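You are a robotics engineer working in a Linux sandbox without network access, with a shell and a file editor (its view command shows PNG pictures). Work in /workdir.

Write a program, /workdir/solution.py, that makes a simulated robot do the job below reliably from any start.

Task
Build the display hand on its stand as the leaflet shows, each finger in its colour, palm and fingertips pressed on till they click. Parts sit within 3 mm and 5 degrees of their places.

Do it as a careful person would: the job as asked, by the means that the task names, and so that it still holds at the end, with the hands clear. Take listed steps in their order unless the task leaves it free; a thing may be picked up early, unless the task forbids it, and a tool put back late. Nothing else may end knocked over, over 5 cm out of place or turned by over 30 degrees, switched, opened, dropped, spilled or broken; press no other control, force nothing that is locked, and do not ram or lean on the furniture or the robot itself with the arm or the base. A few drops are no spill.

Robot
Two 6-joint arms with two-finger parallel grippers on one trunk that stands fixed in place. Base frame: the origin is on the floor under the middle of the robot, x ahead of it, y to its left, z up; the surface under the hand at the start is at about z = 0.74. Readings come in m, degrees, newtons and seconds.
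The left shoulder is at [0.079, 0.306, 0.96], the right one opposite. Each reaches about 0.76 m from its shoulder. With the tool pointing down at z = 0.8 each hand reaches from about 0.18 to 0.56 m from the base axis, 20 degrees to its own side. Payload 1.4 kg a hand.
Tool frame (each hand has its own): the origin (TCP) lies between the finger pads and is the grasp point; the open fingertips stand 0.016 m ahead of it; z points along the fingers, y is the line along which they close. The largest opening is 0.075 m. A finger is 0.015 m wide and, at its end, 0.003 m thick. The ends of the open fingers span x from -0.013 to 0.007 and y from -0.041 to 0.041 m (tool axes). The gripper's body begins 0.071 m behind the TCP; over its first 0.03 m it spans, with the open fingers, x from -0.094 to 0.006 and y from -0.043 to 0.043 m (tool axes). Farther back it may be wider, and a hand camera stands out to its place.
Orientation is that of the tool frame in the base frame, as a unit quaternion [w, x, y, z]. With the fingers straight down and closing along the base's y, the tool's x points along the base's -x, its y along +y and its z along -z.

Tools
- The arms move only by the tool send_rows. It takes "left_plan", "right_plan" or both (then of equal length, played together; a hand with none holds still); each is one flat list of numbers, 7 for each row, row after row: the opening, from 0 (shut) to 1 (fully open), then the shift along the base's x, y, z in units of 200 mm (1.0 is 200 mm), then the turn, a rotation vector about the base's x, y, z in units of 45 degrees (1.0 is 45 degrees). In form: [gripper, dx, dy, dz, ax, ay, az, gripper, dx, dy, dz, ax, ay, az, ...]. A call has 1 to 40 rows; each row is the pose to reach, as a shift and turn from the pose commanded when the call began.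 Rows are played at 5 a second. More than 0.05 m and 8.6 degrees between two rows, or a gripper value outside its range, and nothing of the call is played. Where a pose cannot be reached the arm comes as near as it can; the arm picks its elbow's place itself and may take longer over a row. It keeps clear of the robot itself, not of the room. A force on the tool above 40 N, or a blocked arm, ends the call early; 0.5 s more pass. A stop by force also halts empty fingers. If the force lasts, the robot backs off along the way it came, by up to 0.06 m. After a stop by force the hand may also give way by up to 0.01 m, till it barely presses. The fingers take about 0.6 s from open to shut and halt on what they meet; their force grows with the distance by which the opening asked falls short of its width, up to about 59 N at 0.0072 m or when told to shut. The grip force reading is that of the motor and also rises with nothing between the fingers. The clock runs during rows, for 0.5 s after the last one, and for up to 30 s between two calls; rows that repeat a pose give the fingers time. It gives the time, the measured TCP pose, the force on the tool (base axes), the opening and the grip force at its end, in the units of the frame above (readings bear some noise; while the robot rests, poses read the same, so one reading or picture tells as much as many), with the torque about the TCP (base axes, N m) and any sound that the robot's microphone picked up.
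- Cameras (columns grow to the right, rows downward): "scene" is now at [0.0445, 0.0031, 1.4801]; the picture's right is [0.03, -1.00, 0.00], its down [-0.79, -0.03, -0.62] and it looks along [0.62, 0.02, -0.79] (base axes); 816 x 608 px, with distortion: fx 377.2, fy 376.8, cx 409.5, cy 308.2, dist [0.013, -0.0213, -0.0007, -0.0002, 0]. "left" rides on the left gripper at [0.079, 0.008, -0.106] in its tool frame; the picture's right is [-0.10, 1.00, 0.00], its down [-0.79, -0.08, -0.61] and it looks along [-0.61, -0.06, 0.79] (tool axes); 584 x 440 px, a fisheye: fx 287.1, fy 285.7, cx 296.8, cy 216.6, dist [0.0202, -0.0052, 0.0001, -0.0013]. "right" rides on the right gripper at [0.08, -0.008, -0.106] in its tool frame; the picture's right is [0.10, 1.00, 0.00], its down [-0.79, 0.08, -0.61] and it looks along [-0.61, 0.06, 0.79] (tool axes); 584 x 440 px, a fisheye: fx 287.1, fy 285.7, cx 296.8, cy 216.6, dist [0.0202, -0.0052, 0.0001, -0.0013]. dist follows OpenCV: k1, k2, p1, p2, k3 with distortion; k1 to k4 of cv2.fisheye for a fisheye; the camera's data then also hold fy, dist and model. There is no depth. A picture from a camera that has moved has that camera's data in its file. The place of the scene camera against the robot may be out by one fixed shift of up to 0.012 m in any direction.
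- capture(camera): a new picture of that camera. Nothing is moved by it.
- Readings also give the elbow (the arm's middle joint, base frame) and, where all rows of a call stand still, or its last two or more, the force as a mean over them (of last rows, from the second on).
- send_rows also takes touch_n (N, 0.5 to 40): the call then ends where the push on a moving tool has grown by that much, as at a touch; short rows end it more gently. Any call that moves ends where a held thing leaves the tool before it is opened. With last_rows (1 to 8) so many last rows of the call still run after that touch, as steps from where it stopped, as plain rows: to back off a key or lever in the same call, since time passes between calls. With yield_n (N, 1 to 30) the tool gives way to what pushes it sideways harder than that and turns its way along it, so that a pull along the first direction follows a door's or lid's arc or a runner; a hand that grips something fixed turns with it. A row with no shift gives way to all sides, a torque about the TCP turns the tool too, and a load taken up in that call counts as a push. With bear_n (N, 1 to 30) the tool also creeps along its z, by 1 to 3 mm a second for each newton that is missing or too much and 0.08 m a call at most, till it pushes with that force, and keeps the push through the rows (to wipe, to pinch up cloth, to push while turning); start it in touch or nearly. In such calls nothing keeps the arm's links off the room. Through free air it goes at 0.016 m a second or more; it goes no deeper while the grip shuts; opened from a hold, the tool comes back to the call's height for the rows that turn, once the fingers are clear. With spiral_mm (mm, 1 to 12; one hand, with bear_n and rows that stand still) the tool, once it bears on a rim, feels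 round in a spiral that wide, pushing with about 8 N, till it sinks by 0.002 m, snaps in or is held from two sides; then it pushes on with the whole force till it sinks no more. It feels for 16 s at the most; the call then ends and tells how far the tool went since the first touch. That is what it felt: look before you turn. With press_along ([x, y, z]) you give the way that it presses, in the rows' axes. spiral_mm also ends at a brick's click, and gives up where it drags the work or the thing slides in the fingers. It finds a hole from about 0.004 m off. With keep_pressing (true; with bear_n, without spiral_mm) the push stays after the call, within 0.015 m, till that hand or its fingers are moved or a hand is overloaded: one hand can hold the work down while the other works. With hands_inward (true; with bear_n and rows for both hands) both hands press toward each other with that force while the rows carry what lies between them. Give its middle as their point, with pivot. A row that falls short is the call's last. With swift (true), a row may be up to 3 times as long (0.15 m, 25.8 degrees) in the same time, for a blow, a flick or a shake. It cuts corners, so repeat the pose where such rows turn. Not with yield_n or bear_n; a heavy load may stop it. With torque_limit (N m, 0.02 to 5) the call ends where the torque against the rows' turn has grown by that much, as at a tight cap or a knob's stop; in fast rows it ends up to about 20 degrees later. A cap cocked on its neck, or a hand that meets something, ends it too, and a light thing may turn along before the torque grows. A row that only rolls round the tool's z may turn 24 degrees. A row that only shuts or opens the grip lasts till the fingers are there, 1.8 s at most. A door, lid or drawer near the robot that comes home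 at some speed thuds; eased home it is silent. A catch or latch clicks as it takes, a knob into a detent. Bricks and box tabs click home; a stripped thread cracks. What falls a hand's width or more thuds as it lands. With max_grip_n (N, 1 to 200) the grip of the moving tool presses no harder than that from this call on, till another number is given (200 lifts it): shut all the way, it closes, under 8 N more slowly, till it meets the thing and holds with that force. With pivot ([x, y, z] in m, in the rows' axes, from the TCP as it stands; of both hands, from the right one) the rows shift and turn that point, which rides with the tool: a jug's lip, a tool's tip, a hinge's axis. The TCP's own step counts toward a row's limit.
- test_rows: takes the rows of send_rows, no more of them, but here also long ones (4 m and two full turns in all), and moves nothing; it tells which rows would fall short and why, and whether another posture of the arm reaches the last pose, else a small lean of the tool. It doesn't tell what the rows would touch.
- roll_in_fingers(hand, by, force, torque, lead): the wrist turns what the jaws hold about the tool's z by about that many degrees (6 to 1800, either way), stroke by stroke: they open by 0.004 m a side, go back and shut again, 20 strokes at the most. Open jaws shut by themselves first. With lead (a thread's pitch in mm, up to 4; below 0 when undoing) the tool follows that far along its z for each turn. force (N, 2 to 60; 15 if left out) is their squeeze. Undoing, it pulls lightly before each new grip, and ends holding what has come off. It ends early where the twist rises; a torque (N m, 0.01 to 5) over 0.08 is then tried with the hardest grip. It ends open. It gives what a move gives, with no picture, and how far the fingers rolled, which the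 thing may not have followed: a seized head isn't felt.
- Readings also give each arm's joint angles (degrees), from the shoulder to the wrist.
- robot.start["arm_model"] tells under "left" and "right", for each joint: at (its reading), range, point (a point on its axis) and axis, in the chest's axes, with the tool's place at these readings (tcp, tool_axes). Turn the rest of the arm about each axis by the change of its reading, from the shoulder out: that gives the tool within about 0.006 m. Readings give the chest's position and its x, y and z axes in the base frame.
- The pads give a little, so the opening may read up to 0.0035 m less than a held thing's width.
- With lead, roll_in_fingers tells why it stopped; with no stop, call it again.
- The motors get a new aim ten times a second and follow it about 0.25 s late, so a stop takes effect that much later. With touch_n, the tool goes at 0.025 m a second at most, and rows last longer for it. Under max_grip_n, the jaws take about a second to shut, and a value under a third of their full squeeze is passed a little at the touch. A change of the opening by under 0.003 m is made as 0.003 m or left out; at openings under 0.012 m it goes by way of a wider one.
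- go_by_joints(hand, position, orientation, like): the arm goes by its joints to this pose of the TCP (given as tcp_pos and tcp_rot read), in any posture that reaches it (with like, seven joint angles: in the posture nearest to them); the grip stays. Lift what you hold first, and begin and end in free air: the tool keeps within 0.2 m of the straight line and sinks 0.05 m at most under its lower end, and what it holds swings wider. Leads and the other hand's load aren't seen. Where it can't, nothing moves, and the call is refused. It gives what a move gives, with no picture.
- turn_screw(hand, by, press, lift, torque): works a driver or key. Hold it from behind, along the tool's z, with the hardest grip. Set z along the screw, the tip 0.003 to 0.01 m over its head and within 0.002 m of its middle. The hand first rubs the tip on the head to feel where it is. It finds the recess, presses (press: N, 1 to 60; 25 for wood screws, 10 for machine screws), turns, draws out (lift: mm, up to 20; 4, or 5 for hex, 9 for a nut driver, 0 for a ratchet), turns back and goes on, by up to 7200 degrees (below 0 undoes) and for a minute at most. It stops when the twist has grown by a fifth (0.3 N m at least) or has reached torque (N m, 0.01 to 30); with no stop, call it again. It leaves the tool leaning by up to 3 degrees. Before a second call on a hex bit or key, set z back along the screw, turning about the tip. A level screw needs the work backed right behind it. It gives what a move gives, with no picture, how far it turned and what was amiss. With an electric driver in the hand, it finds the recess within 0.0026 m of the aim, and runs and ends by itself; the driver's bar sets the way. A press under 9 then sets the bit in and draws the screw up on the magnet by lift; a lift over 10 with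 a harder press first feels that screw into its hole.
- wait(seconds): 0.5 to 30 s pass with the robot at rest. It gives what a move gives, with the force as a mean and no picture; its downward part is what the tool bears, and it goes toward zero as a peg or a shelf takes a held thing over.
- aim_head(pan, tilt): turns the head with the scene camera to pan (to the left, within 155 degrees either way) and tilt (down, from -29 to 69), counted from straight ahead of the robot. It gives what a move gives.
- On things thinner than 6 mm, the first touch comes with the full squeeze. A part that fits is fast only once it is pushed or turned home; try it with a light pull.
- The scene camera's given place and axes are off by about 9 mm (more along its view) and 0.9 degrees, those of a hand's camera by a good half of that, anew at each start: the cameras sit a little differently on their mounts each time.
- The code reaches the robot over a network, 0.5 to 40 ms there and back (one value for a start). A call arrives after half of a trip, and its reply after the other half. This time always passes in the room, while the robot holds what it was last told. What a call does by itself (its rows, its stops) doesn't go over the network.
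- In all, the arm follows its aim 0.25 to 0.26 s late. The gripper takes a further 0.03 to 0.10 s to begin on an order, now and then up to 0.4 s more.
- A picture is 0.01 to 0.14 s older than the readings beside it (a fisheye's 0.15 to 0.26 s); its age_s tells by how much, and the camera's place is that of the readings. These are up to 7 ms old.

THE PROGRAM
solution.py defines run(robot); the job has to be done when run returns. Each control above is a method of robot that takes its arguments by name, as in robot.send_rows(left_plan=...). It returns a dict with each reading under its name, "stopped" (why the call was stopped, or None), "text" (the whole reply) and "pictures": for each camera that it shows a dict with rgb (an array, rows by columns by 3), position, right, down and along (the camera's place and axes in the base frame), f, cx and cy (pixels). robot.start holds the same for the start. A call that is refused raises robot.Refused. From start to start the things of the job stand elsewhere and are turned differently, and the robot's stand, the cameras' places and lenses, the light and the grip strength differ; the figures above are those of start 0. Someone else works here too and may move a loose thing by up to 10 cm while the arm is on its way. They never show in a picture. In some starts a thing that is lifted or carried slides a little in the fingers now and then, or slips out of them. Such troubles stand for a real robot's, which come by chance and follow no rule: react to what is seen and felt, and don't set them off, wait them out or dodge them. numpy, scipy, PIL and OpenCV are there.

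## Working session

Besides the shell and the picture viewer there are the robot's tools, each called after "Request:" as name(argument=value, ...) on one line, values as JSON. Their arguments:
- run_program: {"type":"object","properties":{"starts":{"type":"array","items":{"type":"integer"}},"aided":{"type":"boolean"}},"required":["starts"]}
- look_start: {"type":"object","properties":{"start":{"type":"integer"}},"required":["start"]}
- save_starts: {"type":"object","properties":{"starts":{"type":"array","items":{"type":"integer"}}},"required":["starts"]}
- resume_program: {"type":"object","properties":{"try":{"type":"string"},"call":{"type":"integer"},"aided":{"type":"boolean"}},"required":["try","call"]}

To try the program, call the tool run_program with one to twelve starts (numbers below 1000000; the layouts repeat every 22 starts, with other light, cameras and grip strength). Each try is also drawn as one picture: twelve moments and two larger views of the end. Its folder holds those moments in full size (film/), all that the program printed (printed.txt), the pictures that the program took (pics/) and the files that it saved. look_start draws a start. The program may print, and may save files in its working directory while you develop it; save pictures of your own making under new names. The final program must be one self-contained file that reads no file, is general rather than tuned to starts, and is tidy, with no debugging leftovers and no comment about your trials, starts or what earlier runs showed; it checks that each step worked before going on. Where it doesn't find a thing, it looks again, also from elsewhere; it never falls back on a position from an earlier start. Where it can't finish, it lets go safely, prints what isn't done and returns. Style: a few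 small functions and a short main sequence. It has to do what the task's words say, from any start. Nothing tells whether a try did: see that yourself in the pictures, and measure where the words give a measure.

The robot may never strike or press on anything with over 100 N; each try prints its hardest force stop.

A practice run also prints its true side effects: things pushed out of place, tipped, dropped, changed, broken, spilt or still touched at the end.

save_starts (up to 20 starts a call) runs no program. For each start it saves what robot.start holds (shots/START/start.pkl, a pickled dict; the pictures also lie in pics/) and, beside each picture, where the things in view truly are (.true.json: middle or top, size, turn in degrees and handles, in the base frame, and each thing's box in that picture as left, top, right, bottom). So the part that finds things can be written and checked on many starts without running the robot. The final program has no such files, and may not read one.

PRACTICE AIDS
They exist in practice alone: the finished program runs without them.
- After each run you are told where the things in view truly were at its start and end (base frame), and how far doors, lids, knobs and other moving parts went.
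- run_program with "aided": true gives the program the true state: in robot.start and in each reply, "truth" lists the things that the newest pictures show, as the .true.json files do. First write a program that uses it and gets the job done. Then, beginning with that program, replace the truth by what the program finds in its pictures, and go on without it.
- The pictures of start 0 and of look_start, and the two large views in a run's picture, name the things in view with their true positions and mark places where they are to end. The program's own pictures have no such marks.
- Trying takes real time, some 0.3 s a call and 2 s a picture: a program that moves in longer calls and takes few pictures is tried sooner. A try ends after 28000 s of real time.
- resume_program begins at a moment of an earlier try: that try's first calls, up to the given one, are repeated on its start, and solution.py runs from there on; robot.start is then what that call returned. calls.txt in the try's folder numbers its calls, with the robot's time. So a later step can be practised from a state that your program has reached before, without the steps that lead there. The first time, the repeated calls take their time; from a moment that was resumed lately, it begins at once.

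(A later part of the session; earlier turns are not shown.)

View /workdir/v/a.png

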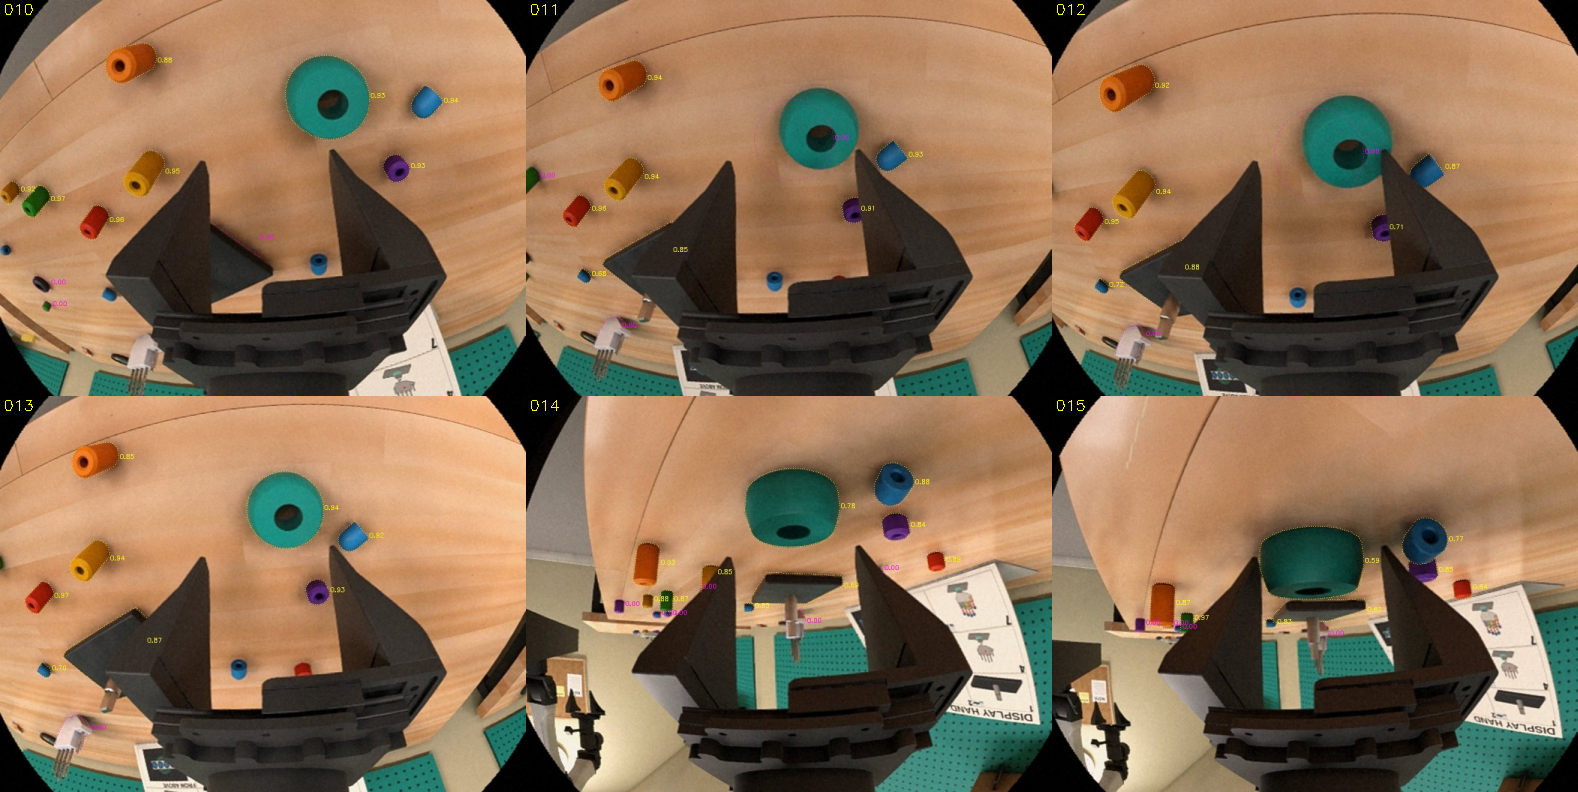

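```bash
cd /workdir && wc -l src/*.py && cat src/b_see.py
```

```text
  193 src/a_base.py
  622 src/b_see.py
  264 src/c_move.py
  187 src/d_plan.py
  371 src/e_job.py
 1637 total


# ---------------------------------------------------------------- pictures

WOOD = np.array([215.0, 160, 115])
GAMMA = 1.4
# colour: (range of hue, least saturation, how far outside the true outline its edge shows in px)
COLOURS = {"red": ((-12, 15), 0.68, 0), "orange": ((15, 30), 0.74, 0), "yellow": ((30, 52), 0.72, 0),
           "green": ((75, 135), 0.45, 0), "teal": ((155, 187), 0.45, -0.2), "blue": ((190, 222), 0.45, -0.22),
           "purple": ((255, 335), 0.38, 0), "white": (None, None, -0.1), "dark": (None, None, -0.15)}


def white_balance(rgb):
    """The gains that give the table's wood its standard colour."""
    pixels = rgb[::3, ::3].reshape(-1, 3) + 1.0
    r, g, b = pixels.T
    wood = (r > 90) & (r > 1.08 * g) & (g > 1.02 * b) & (r < 1.9 * g) & (r < 3.2 * b) & (r > 1.3 * b) & (r < 254)
    return (WOOD / np.median(pixels[wood], 0) if wood.sum() > 500 else np.ones(3)).astype(np.float32)


def sample(image, uv):
    uv = uv.astype(np.float32)
    return cv2.remap(image, uv[..., 0], uv[..., 1], cv2.INTER_LINEAR, borderMode=cv2.BORDER_REPLICATE)


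class Picture:
    """One picture with its lens. Points are given in the camera's axes."""

    def __init__(self, shot, gain):
        self.fisheye, self.k = shot["model"] == "fisheye", np.array(shot["dist"], float)
        self.focal, self.centre = np.array([shot["f"], shot["fy"]]), np.array([shot["cx"], shot["cy"]])
        self.size = np.array(shot["rgb"].shape[1::-1])
        self.rgb = shot["rgb"] * gain / np.float32(255)
        self.linear = self.rgb ** np.float32(GAMMA)
        self.hsv = cv2.split(cv2.cvtColor(cv2.GaussianBlur(self.rgb, (0, 0), 0.7), cv2.COLOR_RGB2HSV))
        self.masks = {}

    def pixels(self, X):
        k = self.k
        if self.fisheye:
            r = np.hypot(X[..., 0], X[..., 1]) + 1e-12
            angle = np.arctan2(r, X[..., 2])
            a = np.minimum(angle ** 2, 1.8)
            scale = angle * (1 + a * (k[0] + a * (k[1] + a * (k[2] + a * k[3])))) / r
            return X[..., :2] * scale[..., None] * self.focal + self.centre
        m = X[..., :2] / X[..., 2:]
        a = np.minimum((m * m).sum(-1, keepdims=True), 2.2)
        skew = 2 * m * (m @ k[[3, 2]])[..., None] + a * k[[3, 2]]
        return (m * (1 + a * (k[0] + a * (k[1] + a * k[4]))) + skew) * self.focal + self.centre

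    def rays(self, uv):
        m = (uv - self.centre) / self.focal
        for _ in range(5):
            r = np.linalg.norm(m, axis=-1, keepdims=True) + 1e-12
            ray = np.concatenate([m / r * np.sin(r), np.cos(r)] if self.fisheye else [m, np.ones_like(r)], -1)
            m = m + (uv - self.pixels(ray)) / self.focal
        return unit(ray)

    def slopes(self, X, normals):
        """How far the pixels of X move along their normals for each twist of the thing."""
        moved = self.pixels(X + 1e-5 * np.eye(3)[:, None]) - self.pixels(X)
        g = (moved * normals).sum(-1).T / 1e-5
        return np.hstack([g, np.cross(X, g)])

    def shows(self, uv):
        inside = ((uv > 5) & (uv < self.size - 6)).all(-1)
        return inside & (np.linalg.norm(uv - self.centre, axis=-1) < (290 if self.fisheye else np.inf))

    def mask(self, colour, lax=False):
        """Where a colour shows; if lax, also where it may show in shade or sheen."""
        if (colour, lax) not in self.masks:
            hue, saturation, value = self.hsv
            if colour == "dark":
                mask = (value < 0.45) & (saturation * value < 0.16)
            elif colour == "white":
                mask = (value > 0.42 - 0.12 * lax) * np.clip((0.42 - saturation) / 0.14, 0, 1)
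            elif colour == "wood":
                mask = (hue > 12) & (hue < 42) & (saturation > 0.25) & (saturation < 0.72) & (value > 0.35)
            else:
                (low, high), least, _ = COLOURS[colour]
                wider, paler, darkest = (6, 0.05, 0.12) if high < 60 else (25, 0.25, 0.06)
                mask = (hue - low + wider * lax) % 360 < high - low + 2 * wider * lax
                mask = mask & (saturation > least - paler * lax) & (value > darkest) | (value < 0.08) & (lax and colour == "blue")
            self.masks[colour, lax] = mask.astype(np.float32)
        return self.masks[colour, lax]

    def blobs(self, colour):
        """The middle and the area of each patch of a colour."""
        mask = cv2.morphologyEx(self.mask(colour), cv2.MORPH_CLOSE, np.ones((3, 3)))
        outlines = cv2.findContours(mask.astype(np.uint8), cv2.RETR_LIST, cv2.CHAIN_APPROX_NONE)[0]
        moments = [cv2.moments(o) for o in outlines if cv2.contourArea(o, True) < -10]
        return [(np.array([m["m10"], m["m01"]]) / m["m00"], m["m00"]) for m in moments]

    def outline(self, corners):
        """Points along the outline of a convex piece, their pixels and their outward normals."""
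        ahead = unit(corners.mean(0))
        depth = corners @ ahead
        if depth.min() < 0.005 or ahead[2] < 0.3:
            return np.zeros((0, 3)), np.zeros((0, 2)), np.zeros((0, 2))
        right = unit(np.array([ahead[2], 0, -ahead[0]]))
        flat = corners @ np.array([right, np.cross(ahead, right)]).T / depth[:, None] * self.focal[0]
        start = cv2.convexHull(flat.astype(np.float32), returnPoints=False)[:, 0]
        end = np.roll(start, -1)
        run = np.r_[0, np.cumsum(np.linalg.norm(flat[end] - flat[start], axis=1) + 1e-9)]
        count = int(np.clip(run[-1] / 2.5, 20, 200))
        at = np.interp((np.arange(count) + 0.5) / count * run[-1], run, np.arange(len(run)))
        first, last = corners[start[at.astype(int)]], corners[end[at.astype(int)]]
        return self.along(first + (last - first) * (at % 1)[:, None], last - first)

    def along(self, X, tangents):
        uv = self.pixels(X)
        return X, uv, unit(self.pixels(X + 1e-4 * unit(tangents)) - uv)[:, ::-1] * (1, -1)

    def match(self, colour, uv, normals, reach):
        """The shift at which an outline best holds a colour and has none of it outside, and how well."""
        step = max(1, reach / 14)
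        shifts = np.mgrid[-reach:reach + 0.1:step, -reach:reach + 0.1:step].reshape(2, -1).T
        band = np.clip(np.ptp(uv, axis=0).max() / 12, 1.5, 3 + step) * normals
        at, masks = uv + shifts[:, None], (self.mask(colour), self.mask(colour, lax=True))
        scores = np.maximum(*((sample(mask, at - band) - sample(mask, at + band)).mean(1) for mask in masks))
        near = scores >= scores.max() - 0.03
        near &= np.linalg.norm(shifts - shifts[scores.argmax()], axis=1) <= 3 * step
        return scores.max(), shifts[near].mean(0)

    def edges(self, colour, uv, normals, reach):
        """How far out along each normal the edge of a colour lies; nan where there is none."""
        t = np.arange(-reach - 2, reach + 2.01, 0.5)
        line = uv[:, None] + normals[:, None] * t[:, None]
        profile, member = sample(self.linear, line), sample(self.mask(colour), line)
        inner = (profile * member[..., None]).sum((0, 1)) / (member.sum() + 1e-9)
        outer = profile[:, -2:].mean(1)
        contrast = unit(inner + 1e-9) * (colour != "dark") - outer / np.sqrt((outer ** 2).sum(1, keepdims=True) + 0.01)
        level = (profile * unit(contrast + 1e-9)[:, None]).sum(2)
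        fall = cv2.filter2D(level, -1, np.array([[1, 2, 2, 0, -2, -2, -1]]) / 5)[:, 3:-3]
        crests = fall[:, 1:-1] * (fall[:, 1:-1] >= np.maximum(fall[:, :-2], fall[:, 2:]))
        k = (crests * (1 - 0.4 * (t[4:-4] / (reach + 0.5)) ** 2)).argmax(1) + 1
        rows = np.arange(len(k))
        before, peak, after = fall[rows, k - 1], fall[rows, k], fall[rows, k + 1]
        offset = t[k + 3] + np.clip((before - after) / np.minimum(before - 2 * peak + after, -1e-9) / 4, -0.5, 0.5)
        held = sample(self.mask(colour, lax=True), uv[:, None] + normals[:, None] * (offset[:, None] - (2, 3))[..., None]).max(1)
        sound = (crests[rows, k - 1] > 0.02) & (held > 0.4)
        return np.where(sound, offset - COLOURS[colour][2], np.nan)


# ---------------------------------------------------------------- the filter

class Belief:
    """Mean and covariance of the small corrections to all poses and to the arms' models."""

    def __init__(self):
        self.x, self.P = np.zeros(0), np.zeros((0, 0))

    def block(self, spread):
        first = len(self.x)
        self.x, self.P = np.pad(self.x, (0, len(spread))), np.pad(self.P, (0, len(spread)))
        self.fade(slice(first, len(self.x)), 0, spread)
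        return slice(first, len(self.x))

    def state(self):
        return self.x.copy(), self.P.copy()

    def fade(self, block, keep, spread):
        """Keeps a share of what is known of a block and adds noise to it."""
        self.x[block] *= keep
        self.P[block] *= keep
        self.P[:, block] *= keep
        self.P[block, block] += np.diag(np.square(spread))

    def fuse(self, prior, H, b):
        """One Gauss-Newton step from a prior, with evidence H, b linearised at the present mean."""
        x, P = prior
        used = np.flatnonzero(np.diag(H))
        H = H[np.ix_(used, used)]
        gain = np.linalg.solve(np.eye(len(used)) + H @ P[np.ix_(used, used)], H @ P[used])
        P = P - P[:, used] @ gain
        self.P = (P + P.T) / 2
        self.x = x + self.P[:, used] @ (b[used] + H @ (self.x - x)[used])


class Node:
    """A frame that rides on a parent, or on the room; the filter corrects it about a pivot."""

    def __init__(self, belief):
        self.belief, self.block = belief, belief.block(np.zeros(6))
        self.parent, self.pivot, self.rest = None, np.eye(4), np.eye(4)

    def put(self, parent, T, spread, pivot=None):
        """Sets the frame anew in its parent's axes; spread is in mm and degrees."""
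        self.parent, self.pivot = parent, frame(T[:3, 3] if pivot is None else pivot)
        self.rest = inverse(self.pivot) @ T
        self.loosen(spread, keep=0)

    def loosen(self, spread, keep=1):
        self.belief.fade(self.block, keep, np.multiply(spread, [MM] * 3 + [DEG] * 3))

    def local(self):
        x = self.belief.x[self.block]
        return self.pivot @ frame(x[:3], turn(*x[3:])) @ self.rest

    def pose(self):
        return self.parent.pose() @ self.local() if self.parent else self.local()

    def twists(self):
        """The frame's twist in the room for each of the filter's corrections."""
        J = self.parent.twists() if self.parent else np.zeros((6, len(self.belief.x)))
        pivot = self.pivot @ frame(self.belief.x[self.block][:3])
        J[:, self.block] = adjoint(self.parent.pose() @ pivot if self.parent else pivot)
        return J


class ArmModel:
    """Where a tool truly is: its readings corrected for the base, joint offsets, flex, play and a passing rest."""
    FLEX = np.radians([0, 0.04, 0.02, 0.5, 0.7, 0])
    REST = np.radians([0.08, 0.06, 0.06, 0.12, 0.12, 0.15])

    def __init__(self, belief, hand, q):
        self.belief, self.hand, self.q, self.sides = belief, hand, q, np.zeros(6)
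        self.base = belief.block([10 * MM] * 3 + [1 * DEG] * 2)
        self.errors = belief.block(np.r_[[2 * DEG] * 6, np.radians([0, 0.08, 0.1, 0.3, 0.5, 0.5]), [0.15 * DEG] * 6, self.REST])
        self.moved_to(q)

    def moved_to(self, q):
        keep = 0.9 * np.exp(-np.linalg.norm(q - self.q) / 0.4)
        self.belief.fade(slice(self.errors.stop - 6, self.errors.stop), keep, self.REST * np.sqrt(1 - keep ** 2))
        self.q, self.torque, self.sides = q, gravity_torque(self.hand, q), self.sides_at(q)

    def came_from(self, q):
        """Notes the way by which the joints made the last stretch to their readings."""
        now, self.q = self.q, q
        self.q, self.sides = now, self.sides_at(now)

    def sides_at(self, q):
        """On which side of its play each joint lies: where gravity holds it, else behind its last motion."""
        trailing = np.clip(self.sides - (q - self.q) / (0.15 * DEG), -1, 1)
        return np.clip(trailing + gravity_torque(self.hand, q) / 0.08, -1, 1)

    def slack(self, torque, sides):
        offset, flex, play, rest = self.belief.x[self.errors].reshape(4, 6)
        return offset + (self.FLEX + flex) * torque + play * sides + rest

    def footing(self):
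        x, at = self.belief.x[self.base], shoulder(self.hand)
        return frame(at + x[:3], turn(*x[3:])) @ frame(-at)

    def pose(self):
        return self.footing() @ forward(self.hand, self.q + self.slack(self.torque, self.sides))[0]

    def twists(self):
        _, points, axes = forward(self.hand, self.q + self.slack(self.torque, self.sides))
        joints = adjoint(self.footing()) @ np.hstack([np.cross(points, axes), axes]).T
        J = np.zeros((6, len(self.belief.x)))
        J[:, self.base] = adjoint(frame(apply(self.footing(), shoulder(self.hand))))[:, :5]
        J[:, self.errors] = np.hstack([joints, joints * self.torque, joints * self.sides, joints])
        return J

    def solids(self, width, from_hand):
        """The arm's pieces and their poses; from its own hand camera only the gripper shows."""
        T, points, _ = forward(self.hand, self.q + self.slack(self.torque, self.sides))
        placed = [(solid, T @ frame([0, side * width / 2, 0])) for side in (1, -1) for solid in FINGER_SOLIDS[side]]
        placed += [(solid, T) for solid in GRIPPER_SOLIDS[:1 if from_hand else None]]
        for link, a, b in zip([] if from_hand else LINK_SOLIDS, points[1:], points[2:]):
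            placed.append((link, frame(a, turn(z=heading(b - a)) @ turn(y=np.arccos(unit(b - a)[2])))))
        return [(solid, self.footing() @ T) for solid, T in placed]

    def readings_for(self, T, exact=True):
        """The joint readings at which the tool is truly at T; None beyond the arm's length."""
        q = joints_for(self.hand, inverse(self.footing()) @ T)
        if q is None or not exact:
            return None if q is None else q - self.slack(0, 0)
        torque = gravity_torque(self.hand, q)
        return q - self.slack(torque, self.sides_at(q - self.slack(torque, self.sides)))


class Thing(Node):
    """A part of the kit. Its frame lies under its middle, with z up as it stands in the finished hand."""

    def __init__(self, belief, name, colour, solids):
        super().__init__(belief)
        self.name, self.colour, self.solids = name, colour, solids
        self.skin = np.vstack([solid.skin() for solid in solids])
        self.radius, self.height = solids[0].corners[:, 1].max(), solids[0].corners[:, 2].max()
        self.round, self.weight = len(solids) == 1, PALM_WEIGHT * (name == "palm")
        self.known = self.lost = False
        self.may_lie, self.may_have_toppled, self.failures = colour == "blue", False, []

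    def middle(self):
        return apply(self.pose(), self.solids[0].middle)

    def bearer(self):
        """The stand for a fitted part, else the thing itself."""
        return self.parent.bearer() if isinstance(self.parent, Thing) else self
< truncated lines 299-376 >
....sum() / max(outer.sum(), 1)

    def relative(self, thing):
        view = inverse(self.camera.pose())
        return view @ thing.pose(), adjoint(view) @ (thing.twists() - self.camera.twists())

    def sight_roughly(self, ignored):
        """Looks for each thing, the largest first, as far around its place as the filter leaves open."""
        eye, found, solids = self.camera.pose()[:3, 3], [], self.solids_in_view()
        known = [thing for thing in self.things if thing.known and not thing.lost and thing not in ignored]
        for thing in sorted(known, key=lambda t: np.linalg.norm(t.middle() - eye) / t.solids[0].reach):
            T, J = self.relative(thing)
            X, uv, normals, share = self.contour(thing, T, solids)
            if share < 0.3 or len(uv) < 12 or np.linalg.norm(T[:3, 3]) > (0.55 if self.picture.fisheye else 2):
                continue
            if share > 0.7:
                self.expected.add(thing)
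            G = self.picture.slopes(np.tile(X.mean(0), (2, 1)), np.eye(2)) @ J
            doubt = np.sqrt(np.linalg.eigvalsh(G @ self.belief.P @ G.T)[1])
            score, shift = self.picture.match(self.colour(thing), uv, normals, np.clip(3.5 * doubt, 2, 60))
            if score > (0.55 if doubt > 3 else 0.4) and (share > 0.55 or doubt < 3):
                found.append(thing)
                if doubt > 1:
                    weight = (1 + 0.015 * np.ptp(uv, axis=0).max()) ** -2
                    self.belief.fuse((self.belief.x, self.belief.P), weight * G.T @ G, weight * G.T @ shift)
                    solids = self.solids_in_view()
        return found

    def evidence(self, colour, X, uv, normals, reach):
        """What the edges near an outline say of its twist, allowing for an unknown blur and shift; and their fit."""
        offsets = self.picture.edges(colour, uv, normals, reach)
        trust = np.where((apply(self.camera.pose(), X)[:, 2] < TABLE + 3 * MM) & (colour == "dark"), 0.2, 1)
        weights = trust * np.nan_to_num(1 / (1 + (offsets / (0.4 * reach)) ** 2) ** 2)
        A = np.hstack([self.picture.slopes(X, normals), normals, np.ones((len(X), 1))])
        weighted = A.T * weights / 0.5 ** 2
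        H, b = weighted @ A + np.diag([0] * 6 + [0.2 ** -2] * 3), weighted @ np.nan_to_num(offsets)
        K = H[:6, 6:] @ np.linalg.inv(H[6:, 6:])
        return H[:6, :6] - K @ H[6:, :6], b[:6] - K @ b[6:], weights.sum() / trust.sum()

    def sight_closely(self, things, prior, reaches=(5, 3, 2, 2)):
        for reach in reaches:
            H, b, solids, self.fits = np.zeros_like(prior[1]), np.zeros_like(prior[0]), self.solids_in_view(), {}
            for thing in things:
                T, J = self.relative(thing)
                X, uv, normals, _ = self.contour(thing, T, solids)
                if len(uv) >= 10:
                    Ht, bt, self.fits[thing] = self.evidence(self.colour(thing), X, uv, normals, reach)
                    H, b = H + J.T @ Ht @ J, b + J.T @ bt
            self.belief.fuse(prior, H, b)

    def try_pose(self, thing, T, solids):
        """Slides and spins a pose on the table till its outline lies on the picture's edges."""
        view = inverse(self.camera.pose())
        for reach in (4, 3, 2, 2):
            X, uv, normals, share = self.contour(thing, view @ T, solids)
            if share < 0.55 or len(uv) < 10:
                return 0, T
            H, b, fit = self.evidence(thing.colour, X, uv, normals, reach)
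            pivot = frame(apply(T, thing.solids[0].middle))
            J = adjoint(view @ pivot)[:, [0, 1, 2, 5]]
            x = np.linalg.solve(J.T @ H @ J + np.diag([1e4, 1e4, 1e5, 30]), J.T @ b)
            T = pivot @ frame(x[:3], turn(z=x[3])) @ inverse(pivot) @ T
        return fit if sample(self.picture.mask("wood"), uv[None] + 4 * normals).mean() > 0.4 else 0, T

    def candidates(self, thing):
        """(fit, pose) for each patch of its colour that could be this thing on the table, and isn't the leaflet or a fitted part."""
        camera, solids = self.camera.pose(), self.solids_in_view()
        rests, out = thing.resting_poses(), []
        elsewhere = self.world.cloud(*(other for other in self.things if other.parent is None or other.bearer() is thing)) - camera[:3, 3]
        for middle, area in self.picture.blobs(thing.colour):
            ray = camera[:3, :3] @ self.picture.rays(middle)
            span = (TABLE + thing.height / 2 - camera[2, 3]) / min(ray[2], -1e-3)
            spot, size = camera[:3, 3] + span * ray, thing.solids[0].reach / span * self.picture.focal[0]
            if not (0.25 < area / size ** 2 < 8 and 0.1 < spot[0] < 0.9 and abs(spot[1]) < 0.75):
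                continue
            if np.linalg.norm(np.cross(elsewhere, ray), axis=1).min(initial=1) < 8 * MM:
                continue
            guesses = []
            for rest in rests:
                T = frame(np.r_[spot[:2], 0]) @ rest
                _, uv, normals, share = self.contour(thing, inverse(camera) @ T, [])
                if share > 0.55:
                    score, shift = self.picture.match(thing.colour, uv, normals, np.ceil(0.3 * size))
                    ray = camera[:3, :3] @ self.picture.rays(middle + shift)
                    moved = camera[:3, 3] + (spot[2] - camera[2, 3]) / ray[2] * ray
                    guesses.append((score, frame(moved - spot) @ T))
            guesses = sorted((g for g in guesses if g[0] > 0.4), key=lambda g: -g[0])[:6]
            out += sorted((self.try_pose(thing, T, solids) for _, T in guesses), key=lambda c: -c[0])[:1]
        return out

    def recover(self, missing):
        """Gives patches that nothing explains to the missing things that they fit best."""
        offers = [(fit, thing, T) for thing in missing for fit, T in self.candidates(thing) if fit > 0.55]
        near = lambda thing, T: 0.1 * min(np.linalg.norm((thing.pose() - T)[:2, 3]), 0.2) / 0.2 * thing.known
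        found = []
        for fit, thing, T in sorted(offers, key=lambda o: near(*o[1:]) - o[0]):
            spot = apply(T, thing.solids[0].middle)
            if thing.name == "stand" and thing.known:
                if np.linalg.norm(thing.middle() - spot) > 0.15:
                    continue
                T = T @ frame(R=turn(z=np.pi * (T[:3, 0] @ thing.pose()[:3, 0] < 0)))
            if thing not in found and all(np.linalg.norm(other.middle() - spot) > 0.75 * (other.radius + thing.radius)
                                          for other in self.things if other.known and not other.lost and other.bearer() is not thing):
                T[2, 3] = TABLE - (thing.solids[0].corners @ T[2, :3]).min()
                thing.lay(T, 20)
                found.append(thing)
        return found

    def reconsider(self, thing):
        """Tries the other ways in which a round thing may lie."""
        spot, solids = frame(thing.middle() * (1, 1, 0)), self.solids_in_view()
        tried = [self.try_pose(thing, T, solids) for T in [thing.pose()] + [spot @ T for T in thing.resting_poses()[::3]]]
        scores = [fit - np.linalg.norm(apply(T, thing.solids[0].middle) - thing.middle()) / 0.05 for fit, T in tried]
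        fit, T = tried[np.argmax(scores)]
        if fit > 0.6 and max(scores) > scores[0] + 0.1:
            thing.lay(T, 3)
        return fit > 0.6

    def sight_all(self, state, shifted=(), ignored=()):
        """Corrects the filter from a state, allowing for some things to have shifted; gives those that show."""
        self.belief.x, self.belief.P = state[0].copy(), state[1].copy()
        for thing in shifted:
            thing.unsettle(4)
        prior, found = self.belief.state(), self.sight_roughly(ignored)
        self.sight_closely(found, prior)
        return found

    def misfits(self, least):
        return {thing for thing in self.things if self.fits.get(thing, thing not in self.expected) < least}

    def study(self):
        """Corrects the filter by all that shows, looks for what is missing, and tells how well each thing fits."""
        state = self.belief.state()
        found, doubtful = self.sight_all(state), self.misfits(0.45)
        if doubtful:
            bearers = {t.bearer() for t in doubtful} - {t.bearer() for t, fit in self.fits.items() if fit > 0.6}
            found = self.sight_all(state, doubtful | bearers)
            ignored = self.misfits(0.45) | self.misfits(0.6) & doubtful
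            self.sight_all(state, doubtful - ignored | bearers & {t.bearer() for t in doubtful - ignored}, ignored)
        fits, again = self.fits, []
        for thing in self.things:
            if thing in self.expected and thing.parent is None:
                thing.lost = thing not in found
                if thing in found and thing.may_have_toppled and fits.get(thing, 0) < 0.75 and self.reconsider(thing):
                    again.append(thing)
        again += self.recover([thing for thing in self.things if thing.lost or not thing.known])
        self.sight_closely(again, self.belief.state(), (3, 2))
        self.fits = {**fits, **self.fits}
        for thing in self.fits:
            thing.unsettle(0.1)
        return self.fits

    def upright_card(self):
        """Points over the leaflet, whose foot is the lower edge of a large white patch at the back."""
        mask = cv2.morphologyEx((self.picture.mask("white") > 0.5).astype(np.uint8), cv2.MORPH_CLOSE, np.ones((5, 5)))
        cv2.drawContours(mask, cv2.findContours(mask, cv2.RETR_EXTERNAL, cv2.CHAIN_APPROX_SIMPLE)[0], -1, 1, -1)
        mask = cv2.morphologyEx(mask, cv2.MORPH_OPEN, np.ones((61, 31)))
        camera = self.camera.pose()
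        rays = self.picture.rays(np.argwhere(mask[:-1, ::4] > mask[1:, ::4])[:, ::-1] * (4.0, 1)) @ camera[:3, :3].T
        feet = camera[:3, 3] + rays * (TABLE - camera[2, 3]) / rays[:, 2:]
        feet = feet[(feet[:, 0] > 0.55) & (feet[:, 0] < 0.95) & (abs(feet[:, 1]) < 0.7)]
        return (feet[:, None] + np.arange(0, 0.26, 0.01)[:, None] * UP).reshape(-1, 3)

    def measure_mount(self, width):
        """Corrects a hand camera's place on its gripper by the outline of the two open fingers."""
        at = np.arange(0.1, len(FINGER) - 1, 0.125)
        steps = np.diff(FINGER, axis=0)[at.astype(int)]
        points = (FINGER[at.astype(int)] + steps * (at % 1)[:, None]) * MM + (0, width / 2, 0)
        points, steps = np.vstack([points, points * (1, -1, 1)]), np.vstack([-steps, steps * (1, -1, 1)])
        prior, view = self.belief.state(), inverse(self.camera.local())
        X, _, normals = self.picture.along(apply(view, points), steps @ view[:3, :3].T)
        shifts = np.mgrid[-16:17:2, -16:17:2, -20:21:2].reshape(3, -1).T * MM
        uv = self.picture.pixels(X[::2] - (shifts @ view[:3, :3].T)[:, None])
        light = np.minimum(cv2.GaussianBlur(self.picture.hsv[2], (0, 0), 1.5), 0.6)
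        scores = (sample(light, uv + 3 * normals[::2]) - sample(light, uv - 3 * normals[::2])).mean(1)
        self.belief.x[self.camera.block][:3] += shifts[(scores - 0.4 * np.linalg.norm(shifts, axis=1)).argmax()]
        for reach in (5, 3, 2, 2):
            view = inverse(self.camera.local())
            H, b, fit = self.evidence("dark", *self.picture.along(apply(view, points), steps @ view[:3, :3].T), reach)
            J = adjoint(inverse(self.camera.pose())) @ (self.camera.parent.twists() - self.camera.twists())
            self.belief.fuse(prior, J.T @ H @ J, J.T @ b)
        return fit


def kit(belief):
    """All things of the job, by name."""
    things = [Thing(belief, "stand", "dark", STAND_SHAPE), Thing(belief, "cuff", "teal", CUFF_SHAPE),
              Thing(belief, "wrist ring", "dark", RING_SHAPE), Thing(belief, "palm", "white", PALM_SHAPE)]
    for colour, (_, _, lengths) in DIGITS.items():
        things += [Thing(belief, f"{kind} {colour} segment", colour, [bead(diameter, length, 2)])
                   for kind, diameter, length in zip(("long", "short"), (20.8, 19.05), lengths)]
    things += [Thing(belief, f"fingertip {n + 1}", "blue", TIP_SHAPE) for n in range(len(DIGITS))]
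    return {thing.name: thing for thing in things}


def tool_reading(reading, hand):
    w, x, y, z = reading[hand + "_tcp_rot"]
    return frame(reading[hand + "_tcp_pos"], Rotation.from_quat([x, y, z, w]).as_matrix())


def joint_reading(reading, hand):
    """The joint angles, sharpened by the finer reading of the tool's position."""
    sign = -SIDE[hand]
    q = np.radians(np.delete(reading[hand + "_joint angles"], 2) - (0, 0, 0, 0, 90, 0)) * (sign, 1, 1, 1, sign, sign)
    T, points, axes = forward(hand, q)
    J = np.cross(axes, T[:3, 3] - points).T
    return q + J.T @ np.linalg.solve(J @ J.T + 0.02 * np.eye(3), reading[hand + "_tcp_pos"] - T[:3, 3])


def camera_reading(shot):
    U, _, V = np.linalg.svd(np.array([shot["right"], shot["down"], shot["along"]]).T)
    return frame(shot["position"], U @ V)


class World:
    """All that is known of the things, the arms and the cameras."""

    def __init__(self, robot):
        self.robot, self.belief = robot, Belief()
        self.reading = start = robot.start
        shots = start["pictures"]
        self.things, self.fixtures = kit(self.belief), np.zeros((0, 3))
        self.gains = {name: white_balance(shot["rgb"]) for name, shot in shots.items()}
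        self.cameras = {name: Node(self.belief) for name in shots}
        self.cameras["scene"].put(None, camera_reading(shots["scene"]), [10, 10, 10, 0.7, 0.7, 0.7])
        self.arms = {hand: ArmModel(self.belief, hand, joint_reading(start, hand)) for hand in SIDE}
        for hand, arm in self.arms.items():
            mount = inverse(tool_reading(start, hand)) @ camera_reading(shots[hand])
            self.cameras[hand].put(arm, mount, [5, 5, 5, 0.3, 0.3, 0.3])
            self.sight(hand, shots[hand]).measure_mount(start[hand + "_width"])

    def take(self, reading):
        self.reading = reading
        for hand, arm in self.arms.items():
            q = joint_reading(reading, hand)
            if abs(q - arm.q).max() > 0.05 * DEG:
                arm.moved_to(q)

    def loose(self):
        """The parts that are still on the table."""
        return [thing for thing in self.things.values() if thing.parent is None and thing.name != "stand"]

    def cloud(self, *without):
        """Points all over the things that the arms have to keep clear of."""
        return np.vstack([self.fixtures] + [apply(t.pose(), t.skin) for t in self.things.values() if t.known and t not in without])

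    def look(self, name):
        return self.sight(name).study()

    def sight(self, name, shot=None):
        shot = shot or self.robot.capture(camera=name)["pictures"][name]
        view = inverse(self.cameras[name].pose())
        screens = [(solid, view @ T) for hand, arm in self.arms.items() for solid, T in arm.solids(self.reading[hand + "_width"], hand == name)]
        return Sight(self, Picture(shot, self.gains[name]), self.cameras[name], screens)
```

```bash
cd /workdir && cat src/e_job.py
```

```text
# ---------------------------------------------------------------- the job

# Poses for the right hand from which its camera surveys the table: x, y, z, yaw, lean.
VIEWS = [(0.28, -0.32, 0.95, 0, 0), (0.32, -0.12, 0.97, 60, 5), (0.44, -0.2, 0.99, -25, 25), (0.36, -0.34, 0.94, 40, -5)]
# Where a part is tried, in mm from its pin, till it goes on.
SEARCH = [(0, 0), (0, 0), (0, 2.5), (0, -2.5), (2.5, 0), (-2.5, 0)]
# Rounds of pushes, in newtons, for a part that has to click.
PUSHES = [(9, 17), (17, 22, 28), (22, 28, 33), (28, 33, 33)]
HAND_ROOM = box((-80, 80), (-22, 22), (55, 205))


class Seat(NamedTuple):
    """Where a part ends on its support, and how far above that it meets its pin (all in mm)."""
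    part: str
    support: Thing
    x: float
    z: float
    entry: float
    clicks: bool = False

    def places(self, thing):
        tight = self.support.name == "palm"
        spare = 0 if self.clicks else self.entry - (12 if tight else 30)
        return [Place(self.support.pose() @ frame(np.array([self.x, 0, self.z]) * MM, turn(z=yaw)), (self.entry + 20) * MM,
                      spare * MM, (5 if tight else 14) * MM, 22 * self.clicks, 180 if thing.round else 50)
                for yaw in ((0,) if thing.round else (0, np.pi))]

    def occupant(self, things):
        return next((thing for thing in things.values() if thing.parent is self.support and thing.name.startswith(self.part)
                     and abs(thing.local()[0, 3] / MM - self.x) < 10), None)


def leaflet(things):
    """The leaflet's steps, each a list of seats."""
    stand, palm, wrist = things["stand"], things["palm"], PLATE + CUFF_HEIGHT
    steps = [[Seat(part, stand, 0, z, TENON_TOP - z, part == "palm")]
             for part, z in (("cuff", PLATE), ("wrist ring", wrist), ("palm", wrist + RING_HEIGHT))]
    steps += [[Seat(f"{kind} {colour} segment", palm, x, foot + sum(lengths[:row]), sum(lengths[row:]) + PIN_STUB)
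               for colour, (x, foot, lengths) in DIGITS.items() if row < len(lengths)] for row, kind in enumerate(("long", "short"))]
    tips = [Seat("fingertip", palm, x, foot + sum(lengths), PIN_STUB, True) for x, foot, lengths in DIGITS.values()]
    return steps + [sorted(tips, key=lambda seat: seat.z)]


class Threading:
    """Brings a held part down its pin to target, its final pose on the support."""

    def __init__(self, arm, seat, target):
        self.arm, self.thing, self.seat, self.target, self.entry = arm, arm.load, seat, target, seat.entry * MM

    def offset(self):
        return (inverse(self.seat.support.pose() @ self.target) @ self.thing.pose())[:3, 3]

    def tool_at(self, offset):
        """The tool's pose with the part upright at an offset from its target."""
        return self.seat.support.pose() @ self.target @ frame(offset) @ inverse(self.thing.local())

    def go_to(self, height):
        self.arm.line(self.tool_at(height * UP))

    def align(self, aside):
        """Corrects the part's place just over the pin by the pictures."""
        for _ in range(3):
            self.thing.unsettle(0.3)
            self.arm.world.look(self.arm.hand)
            if self.seat.clicks:
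                self.arm.world.look("scene")
            mouth = apply(self.seat.support.pose() @ self.target, np.r_[np.multiply(aside, MM), self.entry])
            if self.arm.nudge(self.thing.local()[:3, 3], mouth, 0.9 * MM, dipping=True)[0] < 0.9 * MM:
                return

    def press_home(self):
        """Pushes ever harder till the part clicks, unless it strays or isn't on its pin."""
        start = self.offset()[:2]
        for forces in PUSHES:
            for force in forces:
                if self.arm.push(self.tool_at(np.r_[start, self.offset()[2]]), force):
                    return True
                if np.linalg.norm(self.offset()[:2] - start) > 5 * MM:
                    return False
            if self.offset()[2] > self.entry - 3.5 * MM:
                return False
            self.arm.regrip()
        return False

    def attempt(self, aside, lowest):
        """True if the part went onto its pin down to lowest and, where it has to, clicked."""
        if self.offset()[2] < self.entry - 2 * MM:
            self.go_to(self.entry + 20 * MM)
        self.go_to(self.entry + 7 * MM)
        self.align(aside)
        mouth = self.thing.local()[:3, 3]
        self.arm.dip(mouth, self.offset()[2] - self.entry + 5 * MM)
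        if self.offset()[2] > self.entry - 4 * MM:
            self.arm.wiggle(mouth)
        if self.offset()[2] > self.entry + 3 * MM:
            return False
        if self.seat.entry == PIN_STUB:
            return self.press_home()
        self.go_to(max(lowest, self.entry - 15 * MM))
        if self.offset()[2] > self.entry - 6 * MM:
            return False
        self.go_to(lowest)
        return not self.seat.clicks or self.press_home()


class Builder:
    """The skills of the job."""

    def __init__(self, robot):
        self.world = World(robot)
        self.things = self.world.things
        self.arms = {hand: Arm(robot, self.world, hand) for hand in SIDE}
        self.area = None

    def use(self, hand):
        """The arm of that hand, with the other one out of its way."""
        for arm in self.arms.values():
            if arm.hand != hand:
                arm.park()
        return self.arms.get(hand)

    def overview(self):
        self.use(None)
        return self.world.look("scene")

    def view(self, hand, x, y, z, yaw, lean):
        arm = self.use(hand)
        for height in (z, z + 0.05):
            q = arm.reach(frame((x, -y * SIDE[hand], height), tool_axes(-yaw * DEG * SIDE[hand], lean * DEG)))
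            if q is not None and arm.room(q, self.world.cloud()) > 0.02:
                arm.travel(q)
                return self.world.look(hand)

    def survey(self):
        """Finds the parts, and learns the arms' errors from a few views."""
        self.use(None)
        sight = self.world.sight("scene")
        self.world.fixtures = sight.upright_card()
        sight.study()
        for hand, view in itertools.product(SIDE, VIEWS):
            self.view(hand, *view)
        self.find([self.things["stand"]])
        self.area = ConvexHull([t.middle()[:2] for t in self.things.values() if t.known]).equations
        for thing in self.things.values():
            thing.may_lie = True

    def find(self, things):
        """Looks with the head and then with the hands till the place of one of these things is known."""
        def found():
            return [thing for thing in things if thing.known and not thing.lost]

        for look in [self.overview] + [partial(self.view, hand, *view) for hand, view in itertools.product(SIDE, VIEWS)] + [self.overview]:
            if not found():
                look()
        if not found():
            raise Stuck(f"the {things[0].name} can't be found")
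        return found()

    def stops(self, thing, avoiding=None):
        """Places on a few empty spots among the parts, handy for either arm or for both."""
        grid = np.mgrid[0.2:0.7:0.015, -0.6:0.6:0.015].reshape(2, -1).T
        grid = grid[(grid @ self.area[:, :2].T + self.area[:, 2]).max(1) < 0]
        room = cKDTree(self.world.cloud(thing)[:, :2]).query(grid)[0]
        for other, distance in [(self.things["stand"], 0.1)] + [(avoiding, 0.22)] * bool(avoiding):
            room = np.minimum(room, np.linalg.norm(grid - other.middle()[:2], axis=1) - distance)
        room -= abs(thing.skin[:, 0]).max()
        far = np.array([np.linalg.norm(grid - shoulder(hand)[:2], axis=1) for hand in SIDE])
        spots, free = [], room > min(0.025, room.max() / 2)
        for unhandy in (abs(far - 0.38).max(0), *abs(far - 0.38), abs(far - 0.38).max(0), *abs(far - 0.3)):
            if free.any():
                spots.append(grid[free][(np.minimum(room, 0.08) - 0.5 * unhandy)[free].argmax()])
                free &= np.linalg.norm(grid - spots[-1], axis=1) > 0.06
        return [Place(frame(np.r_[spot, 0]) @ rest) for spot in spots for rest in thing.stop_poses()]

    def take(self, arm, move):
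        """Picks a thing up; false if it isn't where it was thought to be, or the fingers get no hold of it."""
        def moved():
            if thing not in self.world.look(arm.hand):
                self.world.look("scene")
            change = inverse(way.place.T) @ thing.pose()
            return np.linalg.norm(change[:3, 3]) > 5 * MM or np.linalg.norm(rotvec(change)) > 10 * DEG

        thing, way = move.thing, move.take
        _, point, width = move.grip.hold.on(thing)
        arm.opening = min(width + way.place.play, OPEN)
        arm.travel(way.hover)
        if moved():
            return False
        if not thing.lost:
            arrived = arm.line(raised(thing.pose() @ inverse(way.place.T) @ way.tool, 1 * MM))
            if arrived and not moved() and arm.nudge(GRIP_POINT, apply(thing.pose(), point), 1.5 * MM)[-1] < 4 * MM:
                arm.pick(thing, point, width)
            if not arm.load:
                arm.grip(width + way.place.play)
            arm.rise(way.place.rise)
        if not arm.load:
            thing.failures.append(move.grip)
            self.world.look(arm.hand)
        return bool(arm.load)

    def set_down(self, arm, way, target):
        thing = arm.load
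        arm.travel(way.hover)
        thing.unsettle(1)
        self.world.look(arm.hand)
        arm.line(target @ inverse(thing.local()))
        arm.release(way.place.play)
        thing.lay(frame((thing.middle() - apply(way.place.T, thing.solids[0].middle)) * (1, 1, 0)) @ way.place.T, 3)
        arm.rise(way.place.rise)
        self.world.look(arm.hand)

    def thread(self, arm, move, seat, target):
        """Puts the held part on its seat; it stays in the hand if it won't go on."""
        thing, way, threading = move.thing, move.put, Threading(arm, seat, target)
        try:
            arm.travel(way.hover)
            thing.unsettle(1)
            self.world.look(arm.hand)
            if not any(threading.attempt(aside, way.height) for aside in SEARCH):
                thing.failures.append(move.grip)
                return threading.go_to(way.place.rise)
        except Slipped:
            if np.linalg.norm(threading.offset()[:2]) > 5 * MM:
                raise
        felt = bool(arm.load)
        arm.release(way.place.play)
        thing.put(seat.support, target, [0.4, 0.4, 2 if felt else 6, 0.5, 0.5, 0 if thing.round else 2])
        arm.rise(way.place.rise - way.height)
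        if felt:
            self.world.look(arm.hand)
        elif self.unseen([thing]):
            thing.drop()
        elif thing.local()[2, 3] > target[2, 3] + 3 * MM:
            thing.put(None, thing.pose(), [1, 1, 1, 1, 1, 1])

    def unseen(self, parts):
        """Looks at fitted parts from before or behind the hand, and gives those that don't show."""
        middle, across = np.mean([part.middle() for part in parts], 0), heading(self.things["stand"].pose()[:3, 1])
        cloud, views = self.world.cloud(), []
        for arm, yaw, lean in itertools.product(self.arms.values(), range(0, 360, 20), (25, 40)):
            tool = frame(middle, tool_axes(across + yaw * DEG, lean * DEG)) @ frame(-0.12 * UP)
            q = arm.reach(tool)
            if q is not None and arm.room(q, cloud) > 0.02:
                views.append((posture_cost(q, tool) + 2 * np.sin(yaw * DEG) ** 2 - lean / 40, arm.hand, q))
        for _, hand, q in sorted(views, key=lambda view: view[0])[:9:4]:
            if parts:
                self.use(hand).travel(q)
                fits = self.world.look(hand)
                parts = [part for part in parts if fits.get(part, 0) < 0.45]
        return parts

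    def check(self, seats):
        """True unless a part that was felt to go onto one of these seats doesn't show there but on the table."""
        unseen = self.unseen([seat.occupant(self.things) for seat in seats])
        for part in unseen:
            part.lost = True
            self.overview()
            part.lost = False
        return all(part.parent for part in unseen)

    def carry(self, move, seat=None):
        """Makes one move, onto a seat or to a stop on the table; a part that doesn't get there is put back."""
        arm, thing = self.use(move.grip.hand), move.thing
        target = move.put.tool @ inverse(move.take.tool) @ move.take.place.T
        on_support = inverse(seat.support.pose()) @ target if seat else None
        try:
            try:
                if self.take(arm, move):
                    self.thread(arm, move, seat, on_support) if seat else self.set_down(arm, move.put, target)
            finally:
                if arm.load:
                    self.set_down(arm, move.take, move.take.place.T)
        except Slipped:
            arm.release(5 * MM)
            thing.drop()
            arm.rise(20 * MM)
            self.world.robot.wait(seconds=3)

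    def drag(self, thing, arm, stages):
        """Draws a thing along under the shut fingertips."""
        place = thing.middle()
        self.use(arm.hand).opening = 0
        arm.travel(arm.reach(stages[0], 0))
        self.world.look(arm.hand)
        shift = frame(thing.middle() - place)
        if not thing.lost and np.linalg.norm(shift[:3, 3]) < 15 * MM:
            arm.line(shift @ stages[1])
            arm.line(shift @ stages[-1], 0.008)
            arm.rise(HOVER)
            thing.lay(frame((stages[-1] - stages[1])[:3, 3] / 2) @ thing.pose(), 25)
            self.world.look(arm.hand)

    def blocker(self, thing, possible):
        """The nearest loose part that keeps something from being possible for a thing, if any does."""
        others = sorted((t for t in self.world.loose() if t.known and t is not thing), key=lambda t: np.linalg.norm(t.middle() - thing.middle()))
        if possible(self.world.cloud(thing, *others)) and not possible(self.world.cloud(thing)):
            return next(other for n, other in enumerate(others) if possible(self.world.cloud(thing, *others[:n + 1])))

    def free(self, thing):
        """Gets at a thing that no grip reaches: clears away a neighbour that is in the way, or drags it. False if it can't."""
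        arms = self.arms.values()
        blocker = self.blocker(thing, partial(grips_at, arms, thing, thing.pose()))
        if not blocker and (drag := first_drag(arms, thing, self.world.cloud(thing))):
            self.drag(thing, *drag)
            return True
        blocker = blocker or self.blocker(thing, partial(first_drag, arms, thing))
        move = blocker and plan(arms, blocker, self.stops(blocker, thing), [], self.world.cloud(blocker), True)
        if move:
            self.carry(move)
        return bool(move)

    def clear_site(self):
        """Fetches the finger parts that the finished hand would make hard to get at."""
        arms, stand = self.arms.values(), self.things["stand"]
        site = np.vstack([self.world.fixtures, apply(stand.pose(), np.vstack([stand.skin, HAND_ROOM.skin(8 * MM)]))])
        for thing in [t for t in self.world.loose() if t.known and t.radius < 15 * MM and t.round]:
            for _ in range(5):
                if any(way.cost < 1.2 for way in ways(arms, thing, holds(thing), Place(thing.pose()), site).values()):
                    break
                move = plan(arms, thing, self.stops(thing), [], self.world.cloud(thing), True)
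                if move:
                    self.carry(move)
                elif not self.free(thing):
                    break
                self.find([thing])

    def parts_for(self, seat):
        return self.find([thing for thing in self.world.loose() if thing.name.startswith(seat.part)])

    def advance(self, seats):
        """Makes one move toward filling one of the seats."""
        if any(thing.lost for thing in self.things.values()):
            self.overview()
        self.find([self.things["stand"]])
        for askew, seat in itertools.product((False, True), seats):
            parts = self.parts_for(seat)
            goals = seat.places(parts[0])
            for detours in (False, True):
                moves = [plan(self.arms.values(), thing, goals, self.stops(thing) * detours, self.world.cloud(thing), askew) for thing in parts]
                move = min(filter(None, moves), key=lambda m: m.cost, default=None)
                if move and (detours or move.cost < REGRIP_COST):
                    return self.carry(move, seat if any(move.put.place is goal for goal in goals) else None)
        if not any(self.free(thing) for seat in seats for thing in self.parts_for(seat)):
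            raise Stuck(f"the {seats[0].part} can't be reached")

    def empty(self, seats):
        return [seat for seat in seats if not seat.occupant(self.things)]

    def do_step(self, seats):
        """Fills the seats of one step and checks them."""
        for _ in range(10 + 4 * len(seats)):
            if self.empty(seats):
                self.advance(self.empty(seats))
            elif self.check(seats):
                return
        raise Stuck("a part doesn't go on")


def run(robot):
    builder = Builder(robot)
    steps = leaflet(builder.things)
    try:
        builder.survey()
        builder.clear_site()
        for seats in steps:
            builder.do_step(seats)
    except (Stuck, robot.Refused) as trouble:
        print(f"Stopped: {trouble}. Not fitted: {', '.join(seat.part for seat in builder.empty(sum(steps, [])))}.")
    builder.use(None)
```

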